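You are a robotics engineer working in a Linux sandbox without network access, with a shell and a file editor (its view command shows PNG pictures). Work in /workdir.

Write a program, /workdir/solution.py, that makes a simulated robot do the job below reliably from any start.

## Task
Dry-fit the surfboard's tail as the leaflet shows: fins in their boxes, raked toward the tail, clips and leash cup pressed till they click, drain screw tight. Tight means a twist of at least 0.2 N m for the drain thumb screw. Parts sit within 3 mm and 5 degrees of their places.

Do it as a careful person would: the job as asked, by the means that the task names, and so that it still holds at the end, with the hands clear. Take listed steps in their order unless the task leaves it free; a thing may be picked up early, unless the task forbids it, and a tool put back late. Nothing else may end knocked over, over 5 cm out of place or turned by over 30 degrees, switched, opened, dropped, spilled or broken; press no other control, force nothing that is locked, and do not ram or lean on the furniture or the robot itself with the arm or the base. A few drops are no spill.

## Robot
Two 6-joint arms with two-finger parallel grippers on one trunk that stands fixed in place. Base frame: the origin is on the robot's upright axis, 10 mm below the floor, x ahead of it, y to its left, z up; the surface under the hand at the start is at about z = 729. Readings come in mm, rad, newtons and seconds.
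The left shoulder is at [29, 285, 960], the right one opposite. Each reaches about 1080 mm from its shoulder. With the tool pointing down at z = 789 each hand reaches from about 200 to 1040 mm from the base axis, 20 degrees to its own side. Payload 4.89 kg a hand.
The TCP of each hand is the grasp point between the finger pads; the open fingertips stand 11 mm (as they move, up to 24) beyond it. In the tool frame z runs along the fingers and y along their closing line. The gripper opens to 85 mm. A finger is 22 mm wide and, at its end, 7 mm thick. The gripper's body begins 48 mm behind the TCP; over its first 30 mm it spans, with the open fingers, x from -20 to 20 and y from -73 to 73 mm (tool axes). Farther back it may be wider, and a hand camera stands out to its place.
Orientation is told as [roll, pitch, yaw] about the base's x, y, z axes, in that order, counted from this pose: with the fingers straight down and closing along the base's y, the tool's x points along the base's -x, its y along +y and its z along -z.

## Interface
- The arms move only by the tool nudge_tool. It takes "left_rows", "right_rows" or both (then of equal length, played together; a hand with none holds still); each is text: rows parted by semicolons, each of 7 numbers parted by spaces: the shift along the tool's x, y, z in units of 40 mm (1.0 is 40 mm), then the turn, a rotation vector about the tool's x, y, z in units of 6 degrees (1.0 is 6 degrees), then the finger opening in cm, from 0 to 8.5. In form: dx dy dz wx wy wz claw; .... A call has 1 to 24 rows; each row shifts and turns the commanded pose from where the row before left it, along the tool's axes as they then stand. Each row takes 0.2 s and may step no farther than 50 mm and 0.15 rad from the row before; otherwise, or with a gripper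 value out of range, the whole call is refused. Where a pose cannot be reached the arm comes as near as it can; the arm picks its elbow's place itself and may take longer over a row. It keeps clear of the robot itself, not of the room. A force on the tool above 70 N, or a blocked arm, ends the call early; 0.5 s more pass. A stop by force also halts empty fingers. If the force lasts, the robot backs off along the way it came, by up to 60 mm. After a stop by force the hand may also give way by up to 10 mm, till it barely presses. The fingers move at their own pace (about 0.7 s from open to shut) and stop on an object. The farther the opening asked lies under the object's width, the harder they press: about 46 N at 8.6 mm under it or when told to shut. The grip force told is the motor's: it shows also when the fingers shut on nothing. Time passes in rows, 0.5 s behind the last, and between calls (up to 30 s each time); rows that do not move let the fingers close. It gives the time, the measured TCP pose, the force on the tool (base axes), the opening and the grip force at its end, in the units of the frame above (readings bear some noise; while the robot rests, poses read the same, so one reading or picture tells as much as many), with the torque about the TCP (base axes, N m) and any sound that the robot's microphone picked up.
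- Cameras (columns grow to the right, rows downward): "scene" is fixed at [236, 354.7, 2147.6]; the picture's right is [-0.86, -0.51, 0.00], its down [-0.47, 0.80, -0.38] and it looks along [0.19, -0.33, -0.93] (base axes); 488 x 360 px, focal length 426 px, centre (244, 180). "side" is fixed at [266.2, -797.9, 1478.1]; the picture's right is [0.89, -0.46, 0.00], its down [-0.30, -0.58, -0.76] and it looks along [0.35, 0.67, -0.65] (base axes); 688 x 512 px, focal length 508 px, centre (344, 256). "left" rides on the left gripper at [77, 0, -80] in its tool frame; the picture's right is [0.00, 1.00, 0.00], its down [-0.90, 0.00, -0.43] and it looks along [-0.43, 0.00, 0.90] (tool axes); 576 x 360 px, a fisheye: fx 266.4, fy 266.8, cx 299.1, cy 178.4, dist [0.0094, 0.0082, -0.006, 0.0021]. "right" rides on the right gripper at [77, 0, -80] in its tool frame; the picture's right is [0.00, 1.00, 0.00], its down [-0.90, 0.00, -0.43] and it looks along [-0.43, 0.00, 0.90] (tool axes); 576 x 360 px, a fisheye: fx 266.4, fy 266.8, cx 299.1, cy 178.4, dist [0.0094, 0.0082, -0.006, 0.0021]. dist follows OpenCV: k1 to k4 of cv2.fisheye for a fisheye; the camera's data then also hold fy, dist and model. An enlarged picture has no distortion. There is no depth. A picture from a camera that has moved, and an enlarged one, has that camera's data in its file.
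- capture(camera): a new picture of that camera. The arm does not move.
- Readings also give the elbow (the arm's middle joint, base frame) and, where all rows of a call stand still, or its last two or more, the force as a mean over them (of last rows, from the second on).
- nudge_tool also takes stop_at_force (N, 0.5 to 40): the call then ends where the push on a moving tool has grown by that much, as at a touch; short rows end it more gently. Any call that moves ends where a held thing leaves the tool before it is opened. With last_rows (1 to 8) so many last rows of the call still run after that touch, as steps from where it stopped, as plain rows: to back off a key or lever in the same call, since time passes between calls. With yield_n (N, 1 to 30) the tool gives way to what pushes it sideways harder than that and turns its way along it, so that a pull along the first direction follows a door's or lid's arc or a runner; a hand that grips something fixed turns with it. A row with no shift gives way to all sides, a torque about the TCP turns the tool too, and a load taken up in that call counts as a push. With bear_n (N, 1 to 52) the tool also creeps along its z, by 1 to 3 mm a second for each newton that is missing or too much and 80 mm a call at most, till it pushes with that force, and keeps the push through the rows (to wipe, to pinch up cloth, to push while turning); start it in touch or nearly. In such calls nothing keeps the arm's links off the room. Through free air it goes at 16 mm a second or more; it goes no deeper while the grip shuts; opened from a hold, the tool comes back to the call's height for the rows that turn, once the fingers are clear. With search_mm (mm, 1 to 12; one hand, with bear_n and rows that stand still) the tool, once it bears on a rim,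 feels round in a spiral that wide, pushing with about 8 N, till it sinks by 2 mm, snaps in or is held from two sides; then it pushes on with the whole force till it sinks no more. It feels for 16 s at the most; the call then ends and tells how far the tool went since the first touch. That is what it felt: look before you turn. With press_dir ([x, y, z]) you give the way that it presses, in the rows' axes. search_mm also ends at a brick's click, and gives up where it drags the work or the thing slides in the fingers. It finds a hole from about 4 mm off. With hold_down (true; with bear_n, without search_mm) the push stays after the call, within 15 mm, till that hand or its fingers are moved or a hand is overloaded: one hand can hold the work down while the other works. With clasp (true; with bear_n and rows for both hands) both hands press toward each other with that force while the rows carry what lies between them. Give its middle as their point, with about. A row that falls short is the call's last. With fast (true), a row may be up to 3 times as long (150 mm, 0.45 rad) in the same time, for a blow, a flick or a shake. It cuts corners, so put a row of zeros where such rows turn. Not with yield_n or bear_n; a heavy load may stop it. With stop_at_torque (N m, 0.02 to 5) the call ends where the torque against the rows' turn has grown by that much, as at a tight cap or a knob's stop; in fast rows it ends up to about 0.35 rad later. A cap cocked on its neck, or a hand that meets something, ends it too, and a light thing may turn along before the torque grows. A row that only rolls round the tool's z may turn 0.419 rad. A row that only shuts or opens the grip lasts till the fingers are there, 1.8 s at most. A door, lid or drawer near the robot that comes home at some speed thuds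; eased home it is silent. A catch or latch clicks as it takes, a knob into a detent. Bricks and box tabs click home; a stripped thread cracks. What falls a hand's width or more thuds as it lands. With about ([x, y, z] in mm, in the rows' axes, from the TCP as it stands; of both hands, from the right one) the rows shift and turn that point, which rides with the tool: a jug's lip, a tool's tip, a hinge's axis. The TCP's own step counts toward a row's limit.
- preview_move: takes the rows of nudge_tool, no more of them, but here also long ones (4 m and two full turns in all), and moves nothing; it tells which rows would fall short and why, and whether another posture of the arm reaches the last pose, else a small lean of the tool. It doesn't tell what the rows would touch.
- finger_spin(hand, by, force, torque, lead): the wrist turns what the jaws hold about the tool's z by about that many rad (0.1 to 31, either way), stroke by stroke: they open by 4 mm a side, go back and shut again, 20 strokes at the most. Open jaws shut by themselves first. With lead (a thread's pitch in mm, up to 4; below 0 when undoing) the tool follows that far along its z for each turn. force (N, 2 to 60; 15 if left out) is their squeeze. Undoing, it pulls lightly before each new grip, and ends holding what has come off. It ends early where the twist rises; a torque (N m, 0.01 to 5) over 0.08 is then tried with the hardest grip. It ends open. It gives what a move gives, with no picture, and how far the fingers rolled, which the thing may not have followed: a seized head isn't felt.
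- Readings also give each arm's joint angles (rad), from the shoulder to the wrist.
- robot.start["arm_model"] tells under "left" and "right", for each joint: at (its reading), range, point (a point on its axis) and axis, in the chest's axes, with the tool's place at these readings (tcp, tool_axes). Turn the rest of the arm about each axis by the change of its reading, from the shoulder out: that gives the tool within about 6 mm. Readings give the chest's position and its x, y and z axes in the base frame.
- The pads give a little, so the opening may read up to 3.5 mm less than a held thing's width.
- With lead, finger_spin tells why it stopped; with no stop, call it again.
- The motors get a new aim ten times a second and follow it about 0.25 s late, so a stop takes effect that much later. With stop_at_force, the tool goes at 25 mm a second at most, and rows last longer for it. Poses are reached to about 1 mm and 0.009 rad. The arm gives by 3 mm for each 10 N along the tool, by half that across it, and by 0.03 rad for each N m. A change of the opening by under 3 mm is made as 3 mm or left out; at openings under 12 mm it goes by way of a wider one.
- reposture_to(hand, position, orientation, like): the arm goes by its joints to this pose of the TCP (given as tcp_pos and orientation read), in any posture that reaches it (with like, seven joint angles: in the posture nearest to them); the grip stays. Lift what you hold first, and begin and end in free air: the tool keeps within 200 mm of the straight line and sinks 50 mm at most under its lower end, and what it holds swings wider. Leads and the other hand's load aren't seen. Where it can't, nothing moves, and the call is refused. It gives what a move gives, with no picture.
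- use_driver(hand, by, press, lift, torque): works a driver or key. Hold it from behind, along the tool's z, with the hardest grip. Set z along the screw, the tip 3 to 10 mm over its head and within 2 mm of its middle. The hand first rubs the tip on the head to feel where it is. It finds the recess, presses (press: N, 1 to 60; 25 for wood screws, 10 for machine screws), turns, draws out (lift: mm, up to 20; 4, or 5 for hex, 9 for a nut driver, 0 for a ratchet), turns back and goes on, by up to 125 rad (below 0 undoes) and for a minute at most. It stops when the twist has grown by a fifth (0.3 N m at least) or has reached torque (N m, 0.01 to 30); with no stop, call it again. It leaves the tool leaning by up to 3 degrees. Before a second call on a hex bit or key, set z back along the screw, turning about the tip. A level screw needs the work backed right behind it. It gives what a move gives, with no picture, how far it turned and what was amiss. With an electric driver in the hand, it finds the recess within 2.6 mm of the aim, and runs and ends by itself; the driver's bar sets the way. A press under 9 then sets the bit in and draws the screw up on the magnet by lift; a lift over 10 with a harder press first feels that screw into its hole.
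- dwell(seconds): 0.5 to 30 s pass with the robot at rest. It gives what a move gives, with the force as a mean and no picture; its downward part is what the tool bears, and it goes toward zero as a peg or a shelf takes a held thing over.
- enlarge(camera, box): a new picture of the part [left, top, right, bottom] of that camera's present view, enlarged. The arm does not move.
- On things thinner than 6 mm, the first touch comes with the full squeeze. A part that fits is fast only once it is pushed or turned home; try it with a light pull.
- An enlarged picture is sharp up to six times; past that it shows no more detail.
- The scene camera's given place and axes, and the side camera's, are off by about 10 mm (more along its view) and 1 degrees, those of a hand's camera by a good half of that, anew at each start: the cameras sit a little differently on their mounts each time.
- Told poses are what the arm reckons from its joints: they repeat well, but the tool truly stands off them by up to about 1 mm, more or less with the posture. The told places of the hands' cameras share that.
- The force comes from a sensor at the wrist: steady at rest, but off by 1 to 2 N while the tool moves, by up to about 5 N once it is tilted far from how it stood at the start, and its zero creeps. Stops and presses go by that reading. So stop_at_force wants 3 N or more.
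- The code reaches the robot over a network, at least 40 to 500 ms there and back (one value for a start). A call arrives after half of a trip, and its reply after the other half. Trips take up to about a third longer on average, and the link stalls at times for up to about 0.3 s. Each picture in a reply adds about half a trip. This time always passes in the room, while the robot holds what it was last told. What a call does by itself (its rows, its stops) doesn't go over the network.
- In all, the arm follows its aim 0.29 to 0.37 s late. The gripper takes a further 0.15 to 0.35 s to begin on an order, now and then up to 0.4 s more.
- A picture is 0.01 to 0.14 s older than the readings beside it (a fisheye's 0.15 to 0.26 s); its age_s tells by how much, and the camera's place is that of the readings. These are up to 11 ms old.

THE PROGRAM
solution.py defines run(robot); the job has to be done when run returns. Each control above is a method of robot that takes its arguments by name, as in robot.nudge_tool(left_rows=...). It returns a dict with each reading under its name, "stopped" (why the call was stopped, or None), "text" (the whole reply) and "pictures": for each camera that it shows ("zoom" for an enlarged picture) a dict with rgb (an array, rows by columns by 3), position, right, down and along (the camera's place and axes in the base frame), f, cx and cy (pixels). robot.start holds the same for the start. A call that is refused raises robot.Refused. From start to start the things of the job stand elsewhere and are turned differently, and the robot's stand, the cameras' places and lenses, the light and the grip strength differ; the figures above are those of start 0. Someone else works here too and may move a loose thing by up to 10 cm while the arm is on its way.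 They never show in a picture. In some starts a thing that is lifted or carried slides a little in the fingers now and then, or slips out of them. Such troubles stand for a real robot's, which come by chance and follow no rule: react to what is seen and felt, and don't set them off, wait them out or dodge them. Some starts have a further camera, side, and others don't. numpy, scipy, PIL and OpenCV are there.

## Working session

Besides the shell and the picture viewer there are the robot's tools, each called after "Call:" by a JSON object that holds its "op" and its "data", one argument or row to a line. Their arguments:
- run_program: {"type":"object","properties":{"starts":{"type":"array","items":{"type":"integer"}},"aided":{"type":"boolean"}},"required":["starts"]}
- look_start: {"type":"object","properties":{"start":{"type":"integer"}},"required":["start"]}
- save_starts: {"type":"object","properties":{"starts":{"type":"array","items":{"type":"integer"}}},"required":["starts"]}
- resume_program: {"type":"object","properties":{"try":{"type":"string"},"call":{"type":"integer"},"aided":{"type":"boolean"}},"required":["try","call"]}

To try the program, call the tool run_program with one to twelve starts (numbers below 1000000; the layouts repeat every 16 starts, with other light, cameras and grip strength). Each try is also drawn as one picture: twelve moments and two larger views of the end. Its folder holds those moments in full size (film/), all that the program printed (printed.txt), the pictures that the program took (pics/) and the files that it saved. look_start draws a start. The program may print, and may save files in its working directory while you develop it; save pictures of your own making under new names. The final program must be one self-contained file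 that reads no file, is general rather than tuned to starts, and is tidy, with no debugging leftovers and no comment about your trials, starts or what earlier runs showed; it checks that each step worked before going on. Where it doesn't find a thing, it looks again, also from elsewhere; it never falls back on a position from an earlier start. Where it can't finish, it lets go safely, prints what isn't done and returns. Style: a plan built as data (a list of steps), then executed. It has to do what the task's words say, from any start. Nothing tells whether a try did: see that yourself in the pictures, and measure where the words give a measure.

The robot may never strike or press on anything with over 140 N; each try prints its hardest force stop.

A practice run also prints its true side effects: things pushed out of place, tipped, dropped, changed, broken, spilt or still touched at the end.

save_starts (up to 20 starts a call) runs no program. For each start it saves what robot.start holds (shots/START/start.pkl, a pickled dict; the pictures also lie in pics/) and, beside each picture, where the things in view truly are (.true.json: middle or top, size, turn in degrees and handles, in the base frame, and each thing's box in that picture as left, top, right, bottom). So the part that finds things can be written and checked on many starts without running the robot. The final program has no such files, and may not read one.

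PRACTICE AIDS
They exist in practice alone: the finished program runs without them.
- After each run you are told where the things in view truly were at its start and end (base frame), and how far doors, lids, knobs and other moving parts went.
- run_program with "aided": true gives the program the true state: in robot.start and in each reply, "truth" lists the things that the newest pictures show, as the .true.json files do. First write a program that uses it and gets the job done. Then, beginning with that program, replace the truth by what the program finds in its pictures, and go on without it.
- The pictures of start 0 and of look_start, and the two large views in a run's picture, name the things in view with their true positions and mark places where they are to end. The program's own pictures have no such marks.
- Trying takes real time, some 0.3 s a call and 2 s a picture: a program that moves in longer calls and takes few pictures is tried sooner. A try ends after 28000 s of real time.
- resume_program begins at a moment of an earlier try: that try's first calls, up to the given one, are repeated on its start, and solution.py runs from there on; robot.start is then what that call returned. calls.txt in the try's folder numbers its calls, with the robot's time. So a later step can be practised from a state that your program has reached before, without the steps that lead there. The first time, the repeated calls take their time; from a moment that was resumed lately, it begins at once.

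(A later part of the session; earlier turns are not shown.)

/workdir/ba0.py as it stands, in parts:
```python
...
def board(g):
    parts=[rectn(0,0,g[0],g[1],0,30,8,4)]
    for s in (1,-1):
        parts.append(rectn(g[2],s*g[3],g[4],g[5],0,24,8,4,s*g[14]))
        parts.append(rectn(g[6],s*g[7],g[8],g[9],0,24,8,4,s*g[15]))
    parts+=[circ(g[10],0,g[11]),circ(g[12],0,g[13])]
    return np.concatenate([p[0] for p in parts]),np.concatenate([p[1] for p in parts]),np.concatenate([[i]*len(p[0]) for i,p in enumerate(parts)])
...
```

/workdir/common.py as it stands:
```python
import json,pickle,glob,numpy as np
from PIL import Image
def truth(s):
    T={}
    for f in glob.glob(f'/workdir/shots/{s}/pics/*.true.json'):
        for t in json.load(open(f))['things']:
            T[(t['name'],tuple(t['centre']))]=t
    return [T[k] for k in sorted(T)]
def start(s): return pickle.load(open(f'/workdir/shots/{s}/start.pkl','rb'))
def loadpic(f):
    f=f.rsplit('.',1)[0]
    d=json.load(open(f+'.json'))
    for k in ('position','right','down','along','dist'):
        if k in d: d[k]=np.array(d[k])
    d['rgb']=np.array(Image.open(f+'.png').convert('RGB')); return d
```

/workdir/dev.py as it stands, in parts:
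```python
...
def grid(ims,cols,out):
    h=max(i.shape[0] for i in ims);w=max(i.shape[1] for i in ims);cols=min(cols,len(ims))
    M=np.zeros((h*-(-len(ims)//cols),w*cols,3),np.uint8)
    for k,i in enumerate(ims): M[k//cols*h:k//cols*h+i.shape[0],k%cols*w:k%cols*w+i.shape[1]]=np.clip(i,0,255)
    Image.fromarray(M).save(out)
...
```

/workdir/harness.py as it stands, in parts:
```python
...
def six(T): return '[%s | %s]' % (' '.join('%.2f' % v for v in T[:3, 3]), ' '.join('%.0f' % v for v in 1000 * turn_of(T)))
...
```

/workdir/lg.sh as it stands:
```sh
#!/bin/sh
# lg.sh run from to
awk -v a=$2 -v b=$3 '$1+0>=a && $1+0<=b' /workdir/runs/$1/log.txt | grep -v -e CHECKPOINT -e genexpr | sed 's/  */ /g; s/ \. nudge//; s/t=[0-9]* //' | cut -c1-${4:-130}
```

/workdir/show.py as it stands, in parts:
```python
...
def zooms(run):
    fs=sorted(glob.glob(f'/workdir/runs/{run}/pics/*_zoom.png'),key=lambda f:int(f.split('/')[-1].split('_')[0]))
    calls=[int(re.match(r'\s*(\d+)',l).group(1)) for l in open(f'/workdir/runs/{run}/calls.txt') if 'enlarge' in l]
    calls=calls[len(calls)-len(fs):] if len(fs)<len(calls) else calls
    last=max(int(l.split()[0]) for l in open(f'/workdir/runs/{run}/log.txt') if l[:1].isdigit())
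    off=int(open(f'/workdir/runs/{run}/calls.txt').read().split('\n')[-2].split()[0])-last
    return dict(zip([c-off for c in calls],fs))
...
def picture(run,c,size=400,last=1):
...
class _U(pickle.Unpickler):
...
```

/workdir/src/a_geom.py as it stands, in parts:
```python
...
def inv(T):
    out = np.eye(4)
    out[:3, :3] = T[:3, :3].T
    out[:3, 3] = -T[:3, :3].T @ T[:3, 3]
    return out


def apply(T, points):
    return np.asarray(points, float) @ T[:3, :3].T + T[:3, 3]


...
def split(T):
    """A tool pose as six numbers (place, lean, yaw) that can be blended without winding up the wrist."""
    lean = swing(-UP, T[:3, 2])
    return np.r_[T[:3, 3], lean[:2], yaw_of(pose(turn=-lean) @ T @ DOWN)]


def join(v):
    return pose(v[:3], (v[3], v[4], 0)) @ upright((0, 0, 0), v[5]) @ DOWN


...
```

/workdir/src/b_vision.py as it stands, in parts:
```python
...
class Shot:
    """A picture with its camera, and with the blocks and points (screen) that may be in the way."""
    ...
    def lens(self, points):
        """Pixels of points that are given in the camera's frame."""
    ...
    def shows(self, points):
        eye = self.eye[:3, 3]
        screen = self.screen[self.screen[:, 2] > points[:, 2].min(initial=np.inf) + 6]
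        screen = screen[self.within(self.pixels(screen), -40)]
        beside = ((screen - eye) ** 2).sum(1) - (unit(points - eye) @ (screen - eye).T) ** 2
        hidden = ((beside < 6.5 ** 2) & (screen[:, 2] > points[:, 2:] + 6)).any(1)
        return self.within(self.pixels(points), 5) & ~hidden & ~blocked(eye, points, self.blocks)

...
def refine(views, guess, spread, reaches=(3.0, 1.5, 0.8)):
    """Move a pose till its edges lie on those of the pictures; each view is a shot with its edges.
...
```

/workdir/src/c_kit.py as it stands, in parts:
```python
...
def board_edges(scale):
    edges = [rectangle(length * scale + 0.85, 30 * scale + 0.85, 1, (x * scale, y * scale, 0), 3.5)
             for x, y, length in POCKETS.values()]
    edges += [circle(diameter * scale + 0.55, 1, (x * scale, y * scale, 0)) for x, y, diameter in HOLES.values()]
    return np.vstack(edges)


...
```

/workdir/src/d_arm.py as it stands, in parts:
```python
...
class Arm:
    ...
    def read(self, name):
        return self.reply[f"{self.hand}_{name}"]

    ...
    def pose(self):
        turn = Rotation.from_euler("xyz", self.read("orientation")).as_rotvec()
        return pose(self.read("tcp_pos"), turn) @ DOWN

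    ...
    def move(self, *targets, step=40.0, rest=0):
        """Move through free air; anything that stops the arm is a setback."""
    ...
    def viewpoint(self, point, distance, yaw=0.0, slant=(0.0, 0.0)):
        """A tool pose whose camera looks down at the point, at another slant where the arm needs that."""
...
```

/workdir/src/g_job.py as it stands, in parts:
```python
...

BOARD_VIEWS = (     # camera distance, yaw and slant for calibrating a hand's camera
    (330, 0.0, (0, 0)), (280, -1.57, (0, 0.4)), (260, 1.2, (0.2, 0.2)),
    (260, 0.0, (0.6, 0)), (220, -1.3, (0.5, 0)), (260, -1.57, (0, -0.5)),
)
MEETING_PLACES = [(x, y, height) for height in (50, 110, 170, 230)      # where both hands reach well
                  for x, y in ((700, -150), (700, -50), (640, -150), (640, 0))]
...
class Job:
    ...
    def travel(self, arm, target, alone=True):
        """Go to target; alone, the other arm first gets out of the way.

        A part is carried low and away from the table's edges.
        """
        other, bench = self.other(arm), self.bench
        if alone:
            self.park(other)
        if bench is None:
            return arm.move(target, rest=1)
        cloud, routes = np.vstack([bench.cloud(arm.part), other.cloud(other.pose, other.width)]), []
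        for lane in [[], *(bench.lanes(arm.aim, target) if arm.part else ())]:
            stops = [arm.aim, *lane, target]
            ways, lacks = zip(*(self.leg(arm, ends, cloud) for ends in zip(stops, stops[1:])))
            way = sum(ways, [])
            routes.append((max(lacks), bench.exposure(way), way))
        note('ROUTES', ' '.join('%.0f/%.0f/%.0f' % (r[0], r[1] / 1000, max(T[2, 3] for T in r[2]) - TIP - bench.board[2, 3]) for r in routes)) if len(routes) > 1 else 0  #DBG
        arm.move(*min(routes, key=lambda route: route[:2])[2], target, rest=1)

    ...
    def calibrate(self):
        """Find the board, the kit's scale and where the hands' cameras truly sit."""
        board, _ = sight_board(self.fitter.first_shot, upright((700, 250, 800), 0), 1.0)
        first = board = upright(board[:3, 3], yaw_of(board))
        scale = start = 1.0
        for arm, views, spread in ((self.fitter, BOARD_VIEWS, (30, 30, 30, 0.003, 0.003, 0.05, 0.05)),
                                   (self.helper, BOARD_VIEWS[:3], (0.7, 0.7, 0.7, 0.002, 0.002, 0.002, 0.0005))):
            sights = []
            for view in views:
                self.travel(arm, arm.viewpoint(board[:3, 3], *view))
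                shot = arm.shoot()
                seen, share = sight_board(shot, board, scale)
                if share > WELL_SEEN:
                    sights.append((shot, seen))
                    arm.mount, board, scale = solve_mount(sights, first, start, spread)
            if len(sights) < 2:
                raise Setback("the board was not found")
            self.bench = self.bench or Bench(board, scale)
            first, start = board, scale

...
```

Call:
{"op": "run_program", "data": {
  "starts": [2,6,10,14,15,4]
}}

```text
start 2: the program ran to its end; ended at 223 s after 101 calls; force stops 0; side effects: none; picture: runs/041_start2/film.png
truly, at the start (base frame, mm): long fin box middle [860.0, -38.0, 739.0], turned -90.0 degrees; keel fin middle [1000.0, -284.0, 820.0], turned 89.0 degrees; short fin box middle [716.0, 65.0, 739.0], turned -99.0 degrees; small side fin middle [799.0, -281.0, 792.0], turned 89.0 degrees; short fin box middle [980.0, 18.0, 739.0], turned -93.0 degrees; small side fin middle [849.0, -282.0, 792.0], turned 89.0 degrees; medium fin box middle [913.0, -15.0, 739.0], turned -88.0 degrees; large side fin middle [899.0, -284.0, 801.0], turned 89.0 degrees; medium fin box middle [804.0, -45.0, 739.0], turned -80.0 degrees; large side fin middle [949.0, -285.0, 801.0], turned 89.0 degrees; drain collar middle [592.0, 108.0, 739.0], turned -93.0 degrees; lock clip middle [639.0, -346.0, 749.0], turned -97.0 degrees; lock clip middle [645.0, -299.0, 749.0], turned -97.0 degrees; lock clip middle [651.0, -251.0, 749.0], turned -97.0 degrees; lock clip middle [658.0, -203.0, 749.0], turned -97.0 degrees; lock clip middle [664.0, -156.0, 749.0], turned -97.0 degrees
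truly, at the end (base frame, mm): long fin box middle [860.0, -38.0, 739.0], turned -90.0 degrees; keel fin middle [1000.0, -284.0, 820.0], turned 89.0 degrees; short fin box middle [716.0, 65.0, 739.0], turned -99.0 degrees; small side fin middle [799.0, -281.0, 792.0], turned 89.0 degrees; short fin box middle [980.0, 18.0, 739.0], turned -93.0 degrees; small side fin middle [849.0, -282.0, 792.0], turned 89.0 degrees; medium fin box middle [913.0, -15.0, 739.0], turned -88.0 degrees; large side fin middle [899.0, -284.0, 801.0], turned 89.0 degrees; medium fin box middle [804.0, -45.0, 739.0], turned -80.0 degrees; large side fin middle [949.0, -285.0, 801.0], turned 89.0 degrees; drain collar middle [592.0, 108.0, 739.0], turned -93.0 degrees; lock clip middle [639.0, -346.0, 749.0], turned -97.0 degrees; lock clip middle [645.0, -299.0, 749.0], turned -97.0 degrees; lock clip middle [651.0, -251.0, 749.0], turned -97.0 degrees; lock clip middle [658.0, -203.0, 749.0], turned -97.0 degrees; lock clip middle [664.0, -156.0, 749.0], turned -97.0 degrees
0.97 0.96 0.96 0.96 0.97 0.97 0.99 0.99 0.97 0.97 0.97 0.98 0.96 0.99 0.98 0.98 0.94
0.96 0.97 0.94 0.95 0.97 0.97 0.95 0.95 0.96 0.97 0.96 0.98 0.95 0.99 0.96 0.96 0.94

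start 6: the program ran to its end; ended at 237 s after 98 calls; force stops 0; side effects: none; picture: runs/041_start6/film.png
truly, at the start (base frame, mm): long fin box middle [730.0, -178.0, 732.0], turned -102.0 degrees; keel fin middle [778.0, -459.0, 814.0], turned 71.0 degrees; short fin box middle [587.0, -209.0, 732.0], turned -103.0 degrees; small side fin middle [583.0, -391.0, 785.0], turned 71.0 degrees; short fin box middle [860.0, -192.0, 732.0], turned -106.0 degrees; small side fin middle [632.0, -408.0, 785.0], turned 71.0 degrees; medium fin box middle [783.0, -157.0, 732.0], turned -103.0 degrees; large side fin middle [680.0, -427.0, 795.0], turned 71.0 degrees; medium fin box middle [684.0, -151.0, 732.0], turned -104.0 degrees; large side fin middle [729.0, -444.0, 795.0], turned 71.0 degrees; drain collar middle [528.0, 0.0, 732.0], turned -101.0 degrees; lock clip middle [469.0, -456.0, 741.0], turned -103.0 degrees; lock clip middle [481.0, -408.0, 741.0], turned -103.0 degrees; lock clip middle [492.0, -359.0, 741.0], turned -103.0 degrees; lock clip middle [504.0, -311.0, 741.0], turned -103.0 degrees; lock clip middle [515.0, -263.0, 741.0], turned -103.0 degrees
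truly, at the end (base frame, mm): long fin box middle [730.0, -178.0, 732.0], turned -102.0 degrees; keel fin middle [778.0, -459.0, 814.0], turned 71.0 degrees; short fin box middle [587.0, -209.0, 732.0], turned -103.0 degrees; small side fin middle [583.0, -391.0, 785.0], turned 71.0 degrees; short fin box middle [860.0, -192.0, 732.0], turned -106.0 degrees; small side fin middle [632.0, -408.0, 785.0], turned 71.0 degrees; medium fin box middle [783.0, -157.0, 732.0], turned -103.0 degrees; large side fin middle [680.0, -427.0, 795.0], turned 71.0 degrees; medium fin box middle [684.0, -151.0, 732.0], turned -104.0 degrees; large side fin middle [729.0, -444.0, 795.0], turned 71.0 degrees; drain collar middle [528.0, 0.0, 732.0], turned -101.0 degrees; lock clip middle [469.0, -456.0, 741.0], turned -103.0 degrees; lock clip middle [481.0, -408.0, 741.0], turned -103.0 degrees; lock clip middle [492.0, -359.0, 741.0], turned -103.0 degrees; lock clip middle [504.0, -311.0, 741.0], turned -103.0 degrees; lock clip middle [515.0, -263.0, 741.0], turned -103.0 degrees
0.98 0.98 0.98 0.98 0.98 0.98 1.00 0.99 0.99 0.99 0.99 0.99 0.98 1.00 0.98 0.99 0.97
1.00 1.00 1.00 1.00 1.00 1.00 1.00 1.00 1.00 1.00 1.00 1.00 1.00 1.00 1.00 1.00 1.00

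start 10: the program ran to its end; ended at 230 s after 100 calls; force stops 0; side effects: none; picture: runs/041_start10/film.png
truly, at the start (base frame, mm): long fin box middle [721.0, -88.0, 727.0], turned -95.0 degrees; keel fin middle [756.0, -442.0, 814.0], turned 68.0 degrees; short fin box middle [583.0, -153.0, 727.0], turned -100.0 degrees; small side fin middle [554.0, -363.0, 784.0], turned 68.0 degrees; short fin box middle [826.0, -186.0, 727.0], turned -96.0 degrees; small side fin middle [605.0, -383.0, 784.0], turned 68.0 degrees; medium fin box middle [770.0, -163.0, 727.0], turned -95.0 degrees; large side fin middle [655.0, -404.0, 794.0], turned 68.0 degrees; medium fin box middle [647.0, -160.0, 727.0], turned -106.0 degrees; large side fin middle [705.0, -424.0, 794.0], turned 68.0 degrees; drain collar middle [483.0, -5.0, 727.0], turned -93.0 degrees; lock clip middle [456.0, -384.0, 737.0], turned -103.0 degrees; lock clip middle [467.0, -333.0, 737.0], turned -103.0 degrees; lock clip middle [479.0, -282.0, 737.0], turned -103.0 degrees; lock clip middle [490.0, -231.0, 737.0], turned -103.0 degrees; lock clip middle [502.0, -180.0, 737.0], turned -103.0 degrees
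truly, at the end (base frame, mm): long fin box middle [721.0, -88.0, 727.0], turned -95.0 degrees; keel fin middle [756.0, -442.0, 814.0], turned 68.0 degrees; short fin box middle [583.0, -153.0, 727.0], turned -100.0 degrees; small side fin middle [554.0, -363.0, 784.0], turned 68.0 degrees; short fin box middle [826.0, -186.0, 727.0], turned -96.0 degrees; small side fin middle [605.0, -383.0, 784.0], turned 68.0 degrees; medium fin box middle [770.0, -163.0, 727.0], turned -95.0 degrees; large side fin middle [655.0, -404.0, 794.0], turned 68.0 degrees; medium fin box middle [647.0, -160.0, 727.0], turned -106.0 degrees; large side fin middle [705.0, -424.0, 794.0], turned 68.0 degrees; drain collar middle [483.0, -5.0, 727.0], turned -93.0 degrees; lock clip middle [456.0, -384.0, 737.0], turned -103.0 degrees; lock clip middle [467.0, -333.0, 737.0], turned -103.0 degrees; lock clip middle [479.0, -282.0, 737.0], turned -103.0 degrees; lock clip middle [490.0, -231.0, 737.0], turned -103.0 degrees; lock clip middle [502.0, -180.0, 737.0], turned -103.0 degrees
1.00 0.99 0.99 0.99 1.00 0.99 1.00 1.00 1.00 1.00 1.00 1.00 0.99 1.00 0.99 1.00 0.99
1.00 1.00 1.00 1.00 1.00 1.00 1.00 1.00 1.00 1.00 1.00 1.00 1.00 1.00 1.00 1.00 1.00

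start 14: the program ran to its end; ended at 218 s after 100 calls; force stops 0; side effects: none; picture: runs/041_start14/film.png
truly, at the start (base frame, mm): long fin box middle [697.0, 139.0, 731.0], turned -76.0 degrees; keel fin middle [894.0, -117.0, 813.0], turned 95.0 degrees; short fin box middle [596.0, 74.0, 731.0], turned -77.0 degrees; small side fin middle [689.0, -135.0, 784.0], turned 95.0 degrees; short fin box middle [824.0, 124.0, 731.0], turned -81.0 degrees; small side fin middle [740.0, -131.0, 784.0], turned 95.0 degrees; medium fin box middle [764.0, 151.0, 731.0], turned -81.0 degrees; large side fin middle [792.0, -128.0, 794.0], turned 95.0 degrees; medium fin box middle [643.0, 95.0, 731.0], turned -73.0 degrees; large side fin middle [843.0, -123.0, 794.0], turned 95.0 degrees; drain collar middle [462.0, 172.0, 731.0], turned -93.0 degrees; lock clip middle [518.0, -195.0, 740.0], turned -92.0 degrees; lock clip middle [520.0, -146.0, 740.0], turned -92.0 degrees; lock clip middle [522.0, -96.0, 740.0], turned -92.0 degrees; lock clip middle [524.0, -47.0, 740.0], turned -92.0 degrees; lock clip middle [526.0, 2.0, 740.0], turned -92.0 degrees
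truly, at the end (base frame, mm): long fin box middle [697.0, 139.0, 731.0], turned -76.0 degrees; keel fin middle [894.0, -117.0, 813.0], turned 95.0 degrees; short fin box middle [596.0, 74.0, 731.0], turned -77.0 degrees; small side fin middle [689.0, -135.0, 784.0], turned 95.0 degrees; short fin box middle [824.0, 124.0, 731.0], turned -81.0 degrees; small side fin middle [740.0, -131.0, 784.0], turned 95.0 degrees; medium fin box middle [764.0, 151.0, 731.0], turned -81.0 degrees; large side fin middle [792.0, -128.0, 794.0], turned 95.0 degrees; medium fin box middle [643.0, 95.0, 731.0], turned -73.0 degrees; large side fin middle [843.0, -123.0, 794.0], turned 95.0 degrees; drain collar middle [462.0, 172.0, 731.0], turned -93.0 degrees; lock clip middle [518.0, -195.0, 740.0], turned -92.0 degrees; lock clip middle [520.0, -146.0, 740.0], turned -92.0 degrees; lock clip middle [522.0, -96.0, 740.0], turned -92.0 degrees; lock clip middle [524.0, -47.0, 740.0], turned -92.0 degrees; lock clip middle [526.0, 2.0, 740.0], turned -92.0 degrees
1.00 1.00 1.00 1.00 1.00 1.00 1.00 1.00 1.00 1.00 1.00 1.00 1.00 1.00 1.00 1.00 1.00
0.99 0.99 0.99 0.99 0.99 0.99 0.99 0.99 1.00 1.00 1.00 1.00 0.99 1.00 1.00 1.00 0.99

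start 15: the program ran to its end; ended at 220 s after 102 calls; force stops 0; side effects: none; picture: runs/041_start15/film.png
truly, at the start (base frame, mm): long fin box middle [827.0, -16.0, 736.0], turned -91.0 degrees; keel fin middle [849.0, -339.0, 814.0], turned 96.0 degrees; short fin box middle [657.0, -19.0, 736.0], turned -112.0 degrees; small side fin middle [655.0, -361.0, 787.0], turned 96.0 degrees; short fin box middle [934.0, -16.0, 736.0], turned -97.0 degrees; small side fin middle [704.0, -356.0, 787.0], turned 96.0 degrees; medium fin box middle [871.0, -97.0, 736.0], turned -99.0 degrees; large side fin middle [752.0, -352.0, 796.0], turned 96.0 degrees; medium fin box middle [756.0, -64.0, 736.0], turned -96.0 degrees; large side fin middle [801.0, -346.0, 796.0], turned 96.0 degrees; drain collar middle [632.0, 191.0, 736.0], turned -127.0 degrees; lock clip middle [527.0, -350.0, 745.0], turned -100.0 degrees; lock clip middle [535.0, -304.0, 745.0], turned -100.0 degrees; lock clip middle [543.0, -258.0, 745.0], turned -100.0 degrees; lock clip middle [551.0, -212.0, 745.0], turned -100.0 degrees; lock clip middle [560.0, -165.0, 745.0], turned -100.0 degrees
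truly, at the end (base frame, mm): long fin box middle [827.0, -16.0, 736.0], turned -91.0 degrees; keel fin middle [849.0, -339.0, 814.0], turned 96.0 degrees; short fin box middle [657.0, -19.0, 736.0], turned -112.0 degrees; small side fin middle [655.0, -361.0, 787.0], turned 96.0 degrees; short fin box middle [934.0, -16.0, 736.0], turned -97.0 degrees; small side fin middle [704.0, -356.0, 787.0], turned 96.0 degrees; medium fin box middle [871.0, -97.0, 736.0], turned -99.0 degrees; large side fin middle [752.0, -352.0, 796.0], turned 96.0 degrees; medium fin box middle [756.0, -64.0, 736.0], turned -96.0 degrees; large side fin middle [801.0, -346.0, 796.0], turned 96.0 degrees; drain collar middle [632.0, 191.0, 736.0], turned -127.0 degrees; lock clip middle [527.0, -350.0, 745.0], turned -100.0 degrees; lock clip middle [535.0, -304.0, 745.0], turned -100.0 degrees; lock clip middle [543.0, -258.0, 745.0], turned -100.0 degrees; lock clip middle [551.0, -212.0, 745.0], turned -100.0 degrees; lock clip middle [560.0, -165.0, 745.0], turned -100.0 degrees
0.99 0.99 0.99 0.98 0.99 0.99 0.99 1.00 1.00 1.00 1.00 1.00 0.99 1.00 0.99 1.00 0.98
0.99 1.00 0.99 0.99 1.00 1.00 0.99 0.99 1.00 1.00 0.99 1.00 0.99 1.00 0.99 1.00 0.99

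start 4: the program ran to its end; ended at 222 s after 98 calls; force stops 0; side effects: none; picture: runs/041_start4/film.png
truly, at the start (base frame, mm): long fin box middle [741.0, 55.0, 732.0], turned -78.0 degrees; keel fin middle [828.0, -173.0, 811.0], turned 110.0 degrees; short fin box middle [584.0, -9.0, 732.0], turned -82.0 degrees; small side fin middle [643.0, -240.0, 783.0], turned 110.0 degrees; short fin box middle [857.0, 41.0, 732.0], turned -100.0 degrees; small side fin middle [689.0, -224.0, 783.0], turned 110.0 degrees; medium fin box middle [795.0, 47.0, 732.0], turned -83.0 degrees; large side fin middle [736.0, -208.0, 793.0], turned 110.0 degrees; medium fin box middle [659.0, 66.0, 732.0], turned -74.0 degrees; large side fin middle [782.0, -191.0, 793.0], turned 110.0 degrees; drain collar middle [491.0, 236.0, 732.0], turned -56.0 degrees; lock clip middle [517.0, -217.0, 741.0], turned -91.0 degrees; lock clip middle [517.0, -169.0, 741.0], turned -91.0 degrees; lock clip middle [518.0, -122.0, 741.0], turned -91.0 degrees; lock clip middle [518.0, -75.0, 741.0], turned -91.0 degrees; lock clip middle [519.0, -27.0, 741.0], turned -91.0 degrees
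truly, at the end (base frame, mm): long fin box middle [741.0, 55.0, 732.0], turned -78.0 degrees; keel fin middle [828.0, -173.0, 811.0], turned 110.0 degrees; short fin box middle [584.0, -9.0, 732.0], turned -82.0 degrees; small side fin middle [643.0, -240.0, 783.0], turned 110.0 degrees; short fin box middle [857.0, 41.0, 732.0], turned -100.0 degrees; small side fin middle [689.0, -224.0, 783.0], turned 110.0 degrees; medium fin box middle [795.0, 47.0, 732.0], turned -83.0 degrees; large side fin middle [736.0, -208.0, 793.0], turned 110.0 degrees; medium fin box middle [659.0, 66.0, 732.0], turned -74.0 degrees; large side fin middle [782.0, -191.0, 793.0], turned 110.0 degrees; drain collar middle [491.0, 236.0, 732.0], turned -56.0 degrees; lock clip middle [517.0, -217.0, 741.0], turned -91.0 degrees; lock clip middle [517.0, -169.0, 741.0], turned -91.0 degrees; lock clip middle [518.0, -122.0, 741.0], turned -91.0 degrees; lock clip middle [518.0, -75.0, 741.0], turned -91.0 degrees; lock clip middle [519.0, -27.0, 741.0], turned -91.0 degrees
0.99 0.99 0.99 0.99 0.99 0.99 1.00 1.00 0.99 1.00 1.00 1.00 0.99 1.00 0.99 1.00 0.98
0.98 0.98 0.97 0.97 0.98 0.98 0.97 0.98 0.96 0.99 0.99 0.99 0.97 1.00 0.99 0.99 0.97
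```

```bash
cd /workdir && cat > t_cal.py <<'E'
exec(open('show.py').read())
TRUE={2:.964,6:.9895,10:1.046,14:.990,15:.9386,4:.947}
def solve(sights,board,scale,fsp=1e-6,spread=(30,30,30,.003,.003,.05,.05)):
    marks = board_edges(1.0)[::4, :3]
    views = [(shot, marks[shot.shows(apply(seen, marks))], seen) for shot, seen,_ in sights]
    spread = np.r_[[6.0] * 3, [0.012] * 3, spread, fsp]
    def unpack(x):
        x = x * spread
        return pose(x[:3], x[3:6]), board @ pose(x[6:9], x[9:12]), scale + x[12], x[13]
    def misses(x):
        mount, T, size, f = unpack(x)
        pixels = [shot.lens(apply(inv(shot.told @ mount) @ T, size * points)*(1+f,1+f,1)) - shot.pixels(apply(seen, points)) for shot, points, seen in views]
        return np.concatenate([x] + [4 * miss.ravel() / np.sqrt(len(miss)) for miss in pixels])
    r=least_squares(misses, np.zeros(14))
    return (*unpack(r.x), np.sqrt((r.fun[14:]**2).sum()/16/len(views)))
D={s:_U(open(f'runs/041_start{s}/cal.pkl','rb')).load() for s in TRUE}
if __name__=='__main__':
  for name,idx,fsp in [('old',range(6),1e-6),('all',range(17),1e-6),('all+f',range(17),.02),('lat',[6,7,8],1e-6),('lat2',[9,10,11],1e-6),('old+f',range(6),.02),('old+lat',range(9),1e-6),('old+lat+f',range(9),.02)]:
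    for a in (0,1):
        out=[]
        for s,d in D.items():
            m,T,sc,f,rms=solve([d['sights'][a][i] for i in idx],d['board'],d['scale'],fsp)
            out.append('%+.2f z%+.1f f%+.2f r%.1f'%(100*(sc/TRUE[s]-1),m[2,3],100*f,rms))
        print(name.ljust(9),a,' | '.join(out))
E
python3 t_cal.py
```

```text
old       0 -0.46 z-5.3 f+0.00 r0.3 | -0.17 z-6.5 f-0.00 r0.2 | -0.64 z-7.2 f+0.00 r0.3 | -0.48 z-13.5 f-0.00 r0.2 | -0.33 z+4.7 f-0.00 r0.2 | -0.14 z-2.1 f-0.00 r0.5
old       1 -0.26 z+2.6 f-0.00 r0.3 | -0.28 z-0.1 f-0.00 r0.2 | -0.14 z+4.7 f+0.00 r0.3 | -0.11 z+1.7 f-0.00 r0.2 | -0.04 z+6.7 f-0.00 r0.3 | +0.37 z+1.2 f-0.00 r0.4
all       0 -0.25 z-5.9 f-0.00 r0.5 | -0.07 z-6.7 f-0.00 r0.3 | -0.27 z-8.2 f-0.00 r0.4 | -0.27 z-14.3 f-0.00 r0.3 | -0.19 z+4.3 f-0.00 r0.3 | -0.09 z-2.3 f-0.00 r0.5
all       1 -0.23 z+2.3 f-0.00 r0.3 | -0.12 z-0.9 f+0.00 r0.3 | -0.23 z+4.8 f-0.00 r0.3 | -0.23 z+1.8 f-0.00 r0.3 | -0.18 z+7.0 f-0.00 r0.3 | -0.11 z+2.5 f-0.00 r0.4
all+f     0 -0.25 z-5.6 f-0.15 r0.5 | -0.07 z-6.4 f-0.15 r0.3 | -0.26 z-8.0 f-0.10 r0.4 | -0.27 z-14.1 f-0.09 r0.3 | -0.19 z+4.4 f-0.02 r0.3 | -0.09 z-2.3 f-0.03 r0.5
all+f     1 -0.22 z+2.5 f-0.09 r0.3 | -0.12 z-0.9 f+0.00 r0.3 | -0.23 z+4.9 f-0.06 r0.3 | -0.22 z+1.9 f-0.07 r0.3 | -0.18 z+7.0 f-0.03 r0.3 | -0.11 z+2.5 f-0.05 r0.4
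lat       0 -0.35 z-6.3 f-0.00 r0.3 | -0.20 z-8.0 f-0.00 r0.2 | -0.30 z-8.6 f-0.00 r0.4 | -0.28 z-0.6 f-0.00 r0.1 | -0.13 z+4.1 f-0.00 r0.2 | -0.05 z-0.1 f-0.00 r0.2
lat       1 -0.18 z+2.1 f-0.00 r0.1 | -0.11 z-0.9 f-0.00 r0.1 | -0.21 z+4.8 f-0.00 r0.1 | -0.12 z+2.7 f+0.00 r0.1 | -0.30 z+6.1 f-0.00 r0.2 | -0.11 z+2.3 f+0.00 r0.1
lat2      0 -0.22 z-0.2 f-0.00 r0.2 | -0.05 z-6.4 f-0.00 r0.2 | -0.27 z-0.4 f-0.00 r0.1 | -0.23 z-0.5 f-0.00 r0.3 | -0.21 z+3.2 f-0.00 r0.1 | -0.08 z-0.1 f+0.00 r0.2
lat2      1 -0.32 z+2.9 f-0.00 r0.2 | -0.10 z-0.5 f+0.00 r0.2 | -0.20 z+5.3 f+0.00 r0.2 | -0.28 z+1.3 f+0.00 r0.1 | -0.18 z+7.0 f+0.00 r0.1 | -0.13 z+2.1 f+0.00 r0.1
old+f     0 -0.54 z-5.3 f+0.09 r0.3 | +0.06 z-6.7 f-0.20 r0.2 | -0.85 z-7.0 f+0.19 r0.3 | -0.43 z-13.5 f-0.05 r0.2 | -0.23 z+4.6 f-0.09 r0.2 | +0.15 z-2.2 f-0.31 r0.5
old+f     1 -0.13 z+2.6 f-0.16 r0.3 | -0.12 z-0.2 f-0.14 r0.2 | -0.21 z+4.7 f+0.07 r0.3 | -0.06 z+1.7 f-0.06 r0.2 | +0.00 z+6.7 f-0.05 r0.3 | +0.53 z+1.2 f-0.17 r0.4
old+lat   0 -0.31 z-5.9 f+0.00 r0.3 | -0.11 z-6.7 f-0.00 r0.3 | -0.29 z-8.2 f+0.00 r0.4 | -0.29 z-14.1 f-0.00 r0.2 | -0.16 z+4.2 f-0.00 r0.2 | -0.07 z-2.3 f-0.00 r0.5
old+lat   1 -0.13 z+2.2 f-0.00 r0.3 | -0.07 z-0.9 f-0.00 r0.3 | -0.23 z+4.9 f+0.00 r0.3 | -0.21 z+2.1 f-0.00 r0.2 | -0.20 z+6.8 f-0.00 r0.3 | -0.07 z+2.3 f+0.00 r0.4
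old+lat+f 0 -0.31 z-5.9 f-0.00 r0.3 | -0.10 z-6.4 f-0.17 r0.3 | -0.29 z-8.2 f+0.00 r0.4 | -0.29 z-14.1 f-0.01 r0.2 | -0.15 z+4.3 f-0.08 r0.2 | -0.06 z-2.0 f-0.15 r0.5
old+lat+f 1 -0.13 z+2.6 f-0.17 r0.3 | -0.06 z-0.6 f-0.12 r0.3 | -0.24 z+4.9 f+0.02 r0.3 | -0.21 z+2.2 f-0.05 r0.2 | -0.19 z+7.0 f-0.08 r0.3 | -0.07 z+2.3 f-0.00 r0.4
```

```bash
cd /workdir && cat > t_cal2.py <<'E'
__name__='x'
exec(open('t_cal.py').read())
for s in (14,15,2):
    d=D[s]; m,T,sc,f,rms=solve(d['sights'][0],d['board'],d['scale'])
    print(s,six(m),six(d['mounts'][0]))
    run=f'041_start{s}'; fs=sorted(glob.glob(f'runs/{run}/pics/*_zoom.png'),key=lambda f:int(f.split('/')[-1].split('_')[0]))
    for fn in fs[:6]+fs[9:15]:
        sh=Shot(loadpic(fn),m); seen,q=refine([(sh,board_edges(sc))],T,(10,10,10,.0003,.0003,.03),(6,3,1.5,1))
        print('  %.2f'%q,six(inv(T)@seen),json.load(open(fn[:-4]+'.json')).get('age_s'))
E
python3 t_cal2.py; sh lg.sh 041_start14 0 22
```

```text
1 r [ 399.3 -680.9 1119.8] F [0.1 0.2 0.2] w 85.3 
2 l [ 656.5 421.5 1010.6] F [ 0.2 -0.5 -0.5] w 85.3 
4 l [603.9 308.1 931. ] F [ 0.4 -0.8 -0.2] w 85.3 
6 l [593.1 413.1 945.2] F [ 0.1 -0.7 0.6] w 85.3 
7 l [591.5 431.6 947.3] F [-0.2 -0.5 0.2] w 85.3 
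9 l [560.5 414.1 960.6] F [0. 0.9 0.3] w 85.3 
11 l [558.3 366.4 912.4] F [-0.1 0.4 0.3] w 85.3 
13 l [600.9 442.5 964.4] F [-0.5 -0.4 0.1] w 85.3 
15 l [ 399.6 680.2 1119.6] F [ 0. -0.4 -0.5] w 85.3 
16 r [ 551.8 108.5 1038. ] F [-0.2 0.1 -0.5] w 85.3 
17 r [ 592.9 325.1 1015.9] F [ 0. 0.1 -0.7] w 85.3 
19 r [601.2 302.9 946.3] F [ 0. -0.6 -0.4] w 85.3 
21 r [565.5 371.7 956.1] F [ 0.2 -0.5 -0.3] w 85.3 
22 r [559.2 382.2 956.7] F [-0.4 -0.6 0. ] w 85.3 Traceback (most recent call last):
  File "/workdir/t_cal2.py", line 5, in <module>
    print(s,six(m),six(d['mounts'][0]))
            ^^^
NameError: name 'six' is not defined
```

```bash
cd /workdir && echo "def six(T): return '[%s | %s]' % (' '.join('%.2f' % v for v in T[:3, 3]), ' '.join('%.0f' % v for v in 1000 * turn_of(T)))" >> dev.py; python3 t_cal2.py
```

```text
14 [-8.18 -1.12 -14.26 | -8 1 -0] [-8.14 -0.50 -14.95 | -7 1 -2]
  0.93 [-0.13 0.13 0.58 | -0 0 0] 0.161
  0.97 [0.31 -0.13 0.11 | 0 -0 1] 0.168
  0.94 [-0.34 -0.05 0.20 | -0 0 -1] 0.16
  0.96 [0.08 -0.06 0.11 | -0 -0 0] 0.172
  1.00 [0.40 -0.19 0.06 | -0 -0 1] 0.173
  1.00 [-0.56 0.08 0.12 | -0 -0 -0] 0.174
  0.92 [0.01 -0.13 0.05 | 0 0 0] 0.161
  0.98 [0.07 -0.05 0.08 | 0 -0 1] 0.166
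  0.98 [-0.08 0.06 0.04 | -0 0 -0] 0.178
  0.96 [0.07 0.01 0.09 | -0 -0 -1] 0.177
  1.00 [0.13 -0.03 -0.10 | -0 -0 -1] 0.166
  1.00 [-0.03 -0.19 -0.41 | -0 -0 0] 0.18
15 [-4.35 0.84 4.34 | -7 -1 3] [-3.92 0.89 2.85 | -7 -3 0]
  0.91 [1.11 -0.07 -0.57 | -0 -0 0] 0.206
  0.98 [-0.01 0.08 -0.05 | -0 0 0] 0.197
  0.87 [0.18 -0.03 -0.24 | 0 -0 -1] 0.197
  0.90 [0.14 0.19 -0.24 | 0 -0 1] 0.193
  0.99 [-0.10 0.00 0.01 | 0 -0 1] 0.203
  0.99 [-0.46 0.00 0.07 | 0 -0 1] 0.187
  0.92 [0.08 -0.16 -0.03 | -0 -0 0] 0.211
  0.98 [0.21 -0.02 -0.08 | 0 -0 0] 0.196
  0.88 [0.07 -0.07 -0.05 | 0 -0 -0] 0.204
  0.90 [0.15 0.04 0.06 | -0 -0 0] 0.204
  0.99 [-0.02 0.14 -0.04 | 0 -0 0] 0.182
  0.99 [-0.09 0.09 -0.16 | 0 -0 0] 0.191
2 [-1.72 -3.00 -5.88 | -4 -1 -7] [-2.37 -2.78 -5.84 | -4 1 -10]
  0.88 [-0.47 -0.34 0.39 | -0 0 -0] 0.218
  0.95 [0.13 -0.01 0.08 | 0 -0 1] 0.215
  0.91 [0.03 -0.08 -0.00 | -0 -0 -2] 0.226
  0.92 [0.05 0.27 -0.20 | 0 -0 0] 0.224
  0.97 [0.22 -0.11 -0.09 | 0 -0 1] 0.232
  0.96 [0.01 -0.28 -0.52 | 0 -0 -1] 0.203
  0.87 [0.08 0.08 -0.54 | 0 -0 0] 0.222
  0.95 [-0.12 0.23 0.27 | 0 -0 1] 0.205
  0.93 [-0.04 -0.17 -0.12 | -0 -0 -1] 0.206
  0.91 [0.11 -0.17 0.08 | 0 -0 -0] 0.217
  0.96 [-0.08 -0.12 -0.12 | 0 -0 -1] 0.217
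  0.96 [-0.04 -0.11 -0.51 | 0 -0 -1] 0.228
```

```bash
cd /workdir && cat ed.py && python3 - <<'E'
exec(open('/workdir/ed.py').read())
f='src/g_job.py'
s=open(f).read()
a=s.index('BOARD_VIEWS = ('); b=s.index('MEETING_PLACES')
s=s[:a]+'''BOARD_VIEWS = (     # for calibrating a hand's camera: x and y on the board, camera distance, yaw and slant
    (0, 0, 330, 0.0, (0, 0)), (0, 0, 280, -1.57, (0, 0.4)), (0, 0, 260, 1.2, (0.2, 0.2)),
    (0, 0, 260, 0.0, (0.6, 0)), (0, 0, 220, -1.3, (0.5, 0)), (0, 0, 260, -1.57, (0, -0.5)),
    (110, 130, 200, 0.0, (0, 0)), (110, -130, 200, 0.0, (0, 0)), (-90, 0, 200, 0.0, (0, 0)),
)
'''+s[b:]
s=s.replace('''        for arm, views, spread in ((self.fitter, BOARD_VIEWS, (30, 30, 30, 0.003, 0.003, 0.05, 0.05)),
                                   (self.helper, BOARD_VIEWS[:3], (0.7, 0.7, 0.7, 0.002, 0.002, 0.002, 0.0005))):
            sights = []
            for view in views:
                self.travel(arm, arm.viewpoint(board[:3, 3], *view))
''','''        for arm, spread in ((self.fitter, (30, 30, 30, 0.003, 0.003, 0.05, 0.05)),
                            (self.helper, (0.7, 0.7, 0.7, 0.002, 0.002, 0.002, 0.0005))):
            sights = []
            for x, y, *view in BOARD_VIEWS:
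                self.travel(arm, arm.viewpoint(apply(board, (x, y, 0)), *view))
''')
s=s.replace("return arm.move(target, rest=1)\n        cloud, routes","return arm.move(target, rest=4)\n        cloud, routes")
open(f,'w').write(s)
E
sh lg.sh 040_start2 314 346 170
```

```text
import glob
def sub(old,new,count=1):
    hits=[f for f in sorted(glob.glob('/workdir/src/*.py')) if old in open(f).read()]
    assert len(hits)==1,(len(hits),old)
    s=open(hits[0]).read(); assert count==0 or s.count(old)==count,(s.count(old),old)
    open(hits[0],'w').write(s.replace(old,new))
def span(a,b,new):
    hits=[f for f in sorted(glob.glob('/workdir/src/*.py')) if a in open(f).read()]
    assert len(hits)==1,(len(hits),a)
    s=open(hits[0]).read(); assert s.count(a)==1,a
    i=s.index(a); j=s.index(b,i+1) if b else len(s)
    open(hits[0],'w').write(s[:i]+new+s[j:])
314 l [769.6 485.1 876.2] F [-0.5 0.4 -0.6] w 0.0 
314 STEP 10 ('fit', 'keel', 'middle', 'inspect')
314 > draw_fin keel [1002.38 -256.78 741.37 | -8 4 1554]
315 l [ 400.2 678. 1121.2] F [ 0. 0.2 -0.6] w 0.0 
316 l [ 400.1 679.9 1120. ] F [-0.6 0.1 -0.4] w 0.0 
317 r [ 891. -267.4 1000.2] F [ 0.2 0.3 -0.2] w 84.9 
318 r [ 890. -266.4 996.8] F [ 0.3 0.2 -0.6] w 84.9 
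319 LOOK 0.93 [-0.79 1.44 -0.08 | -3 4 -1]
320 RACK 1.00 [-0.02 0. ]
320 RACK 1.00 [0. 0.02]
320 RACK 0.42 [0.02]
320 RACK 0.63 [0.02 0.04]
320 RACK 1.00 [-0.02 0. 0.02 0.04 0.06]
321 r [ 974.6 -343.9 953.7] F [-1.1 1.4 -0.1] w 84.9 
322 r stop=6 [ 982.6 -344.3 884.2] F [-1.3 1.3 0.5] w 84.9 
323 r [ 982.5 -344.4 884.1] F [-1.3 1.4 0.7] w 3.1 
324 r [ 980.4 -343.8 903.6] F [-1.5 1.1 -1.6] w 3.1 
324 > hand_over right [700.00 -150.00 777.77 | 19 -19 1571] [7.16 -0.00 61.01 | -3123 0 345]
325 r [ 962.2 -345.8 1017.4] F [-1.4 1.4 0.3] w 0.0 the held thing left the tool 
325 SETBACK the right arm was held up: stopped in row 4 (right hand): the held thing left the tool; the commanded pose is now the measured one
326 r [ 962.1 -345.8 1017.5] F [-1.3 1.1 0.4] w 0.0 
327 r [ 962.1 -345.7 1017.5] F [-1.2 1.1 0.5] w 16.1 
327 STEP 10 ('fit', 'keel', 'middle', 'inspect')
327 > seek keel [980.54 -258.03 875.02 | -101 -84 1551] middle
328 r [ 917.4 -299.6 997. ] F [-0.2 0.1 -0.5] w 85.2 
329 fit spot_fins 0.70 [9.19 3.46 -31.48 | -129 -347 -15]
329 fit spot_fins 0.43 [8.10 6.67 -23.38 | -48 608 -85]
330 r [ 956.3 -272.8 919. ] F [-0.1 -0.6 0.1] w 85.2 
332 r [ 962.9 -366.6 915.8] F [-0.2 0.5 -0.4] w 85.2 
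333 SEEK keel 0.73 [1017.86 -240.60 757.06 | -780 -1808 1770] ['0.50', '0.31']
334 r [ 902.2 -461.7 1002.2] F [-0.8 0.7 -0.5] w 85.2 
336 r [ 842.9 -299.1 1036.1] F [-0.2 0. -0.2] w 85.2 
337 fit spot_fins 0.28 [1.93 5.19 2.21 | -399 141 359]
337 fit spot_fins 0.00 [0.00 0.00 0.00 | 0 0 0]
337 fit spot_fins 0.02 [-12.49 11.41 -10.14 | 53 -222 -20]
337 fit spot_fins 0.00 [0.00 0.00 0.00 | 0 0 0]
337 fit spot_fins 0.00 [0.97 9.40 25.74 | -265 -182 -124]
337 fit spot_fins 0.33 [14.09 0.54 10.65 | 392 154 -319]
337 fit spot_fins 0.39 [46.27 37.19 -62.04 | -512 43 111]
337 fit spot_fins 0.46 [-15.05 14.19 19.92 | -105 -265 427]
337 fit spot_fins 0.00 [0.00 0.00 0.00 | 0 0 0]
337 fit spot_fins 0.00 [13.07 20.13 2.41 | 137 97 -399]
337 fit spot_fins 0.18 [42.67 -48.86 21.51 | -280 -173 932]
337 fit spot_fins 0.36 [19.68 14.67 27.02 | -62 495 -85]
338 r [ 921.7 -213.3 996.6] F [ 0. -0.2 0.1] w 85.2 
339 fit spot_fins 0.62 [-8.23 -4.93 10.85 | -6 -85 -0]
339 fit spot_fins 0.62 [-6.70 -11.11 -5.00 | 122 -338 105]
339 fit spot_fins 0.00 [0.00 0.00 0.00 | 0 0 0]
339 fit spot_fins 0.00 [-0.36 -0.40 -0.17 | 208 14 -484]
340 r [ 936.9 -411.3 996.8] F [ 0.3 0. -0.2] w 85.2 
341 fit spot_fins 0.35 [1.01 9.02 -4.22 | -125 549 31]
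341 fit spot_fins 0.79 [-2.19 11.96 -2.79 | -333 -245 -171]
342 r [ 953. -274.9 921. ] F [ 0. -0.4 0.2] w 85.2 
344 r [ 963.9 -374.5 918.4] F [-0.3 0.7 0. ] w 85.2 
345 SEEK keel 0.73 [1017.10 -240.78 759.37 | -731 -1801 1754] ['0.65']
345 > drag keel [1017.10 -240.78 759.37 | -731 -1801 1754]
345 SETBACK the keel cannot be taken where it lies
345 STEP 10 ('fit', 'keel', 'middle', 'inspect')
345 > drag keel [1017.10 -240.78 759.37 | -731 -1801 1754]
345 SETBACK the keel cannot be taken where it lies
345 STEP 10 ('fit', 'keel', 'middle', 'inspect')
345 > drag keel [1017.10 -240.78 759.37 | -731 -1801 1754]
345 SETBACK the keel cannot be taken where it lies
345 STEP 10 ('fit', 'keel', 'middle', 'inspect')
345 > drag keel [1017.10 -240.78 759.37 | -731 -1801 1754]
345 SETBACK the keel cannot be taken where it lies
345 STEP 10 ('fit', 'keel', 'middle', 'inspect')
345 > drag keel [1017.10 -240.78 759.37 | -731 -1801 1754]
345 SETBACK the keel cannot be taken where it lies
346 r [ 400.1 -677.2 1122. ] F [ 0.4 -0.3 -0.5] w 85.2 
```

```bash
cd /workdir && python3 - <<'E'
exec(open('show.py').read())
Z=zooms('040_start2'); c=[k for k in Z if k>325]; print(c)
grid([picture('040_start2',k,460) for k in c[-3:]],3,'v/m.png')
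E
```

```text
[329, 331, 333, 335, 337, 339, 341, 343, 345]
```

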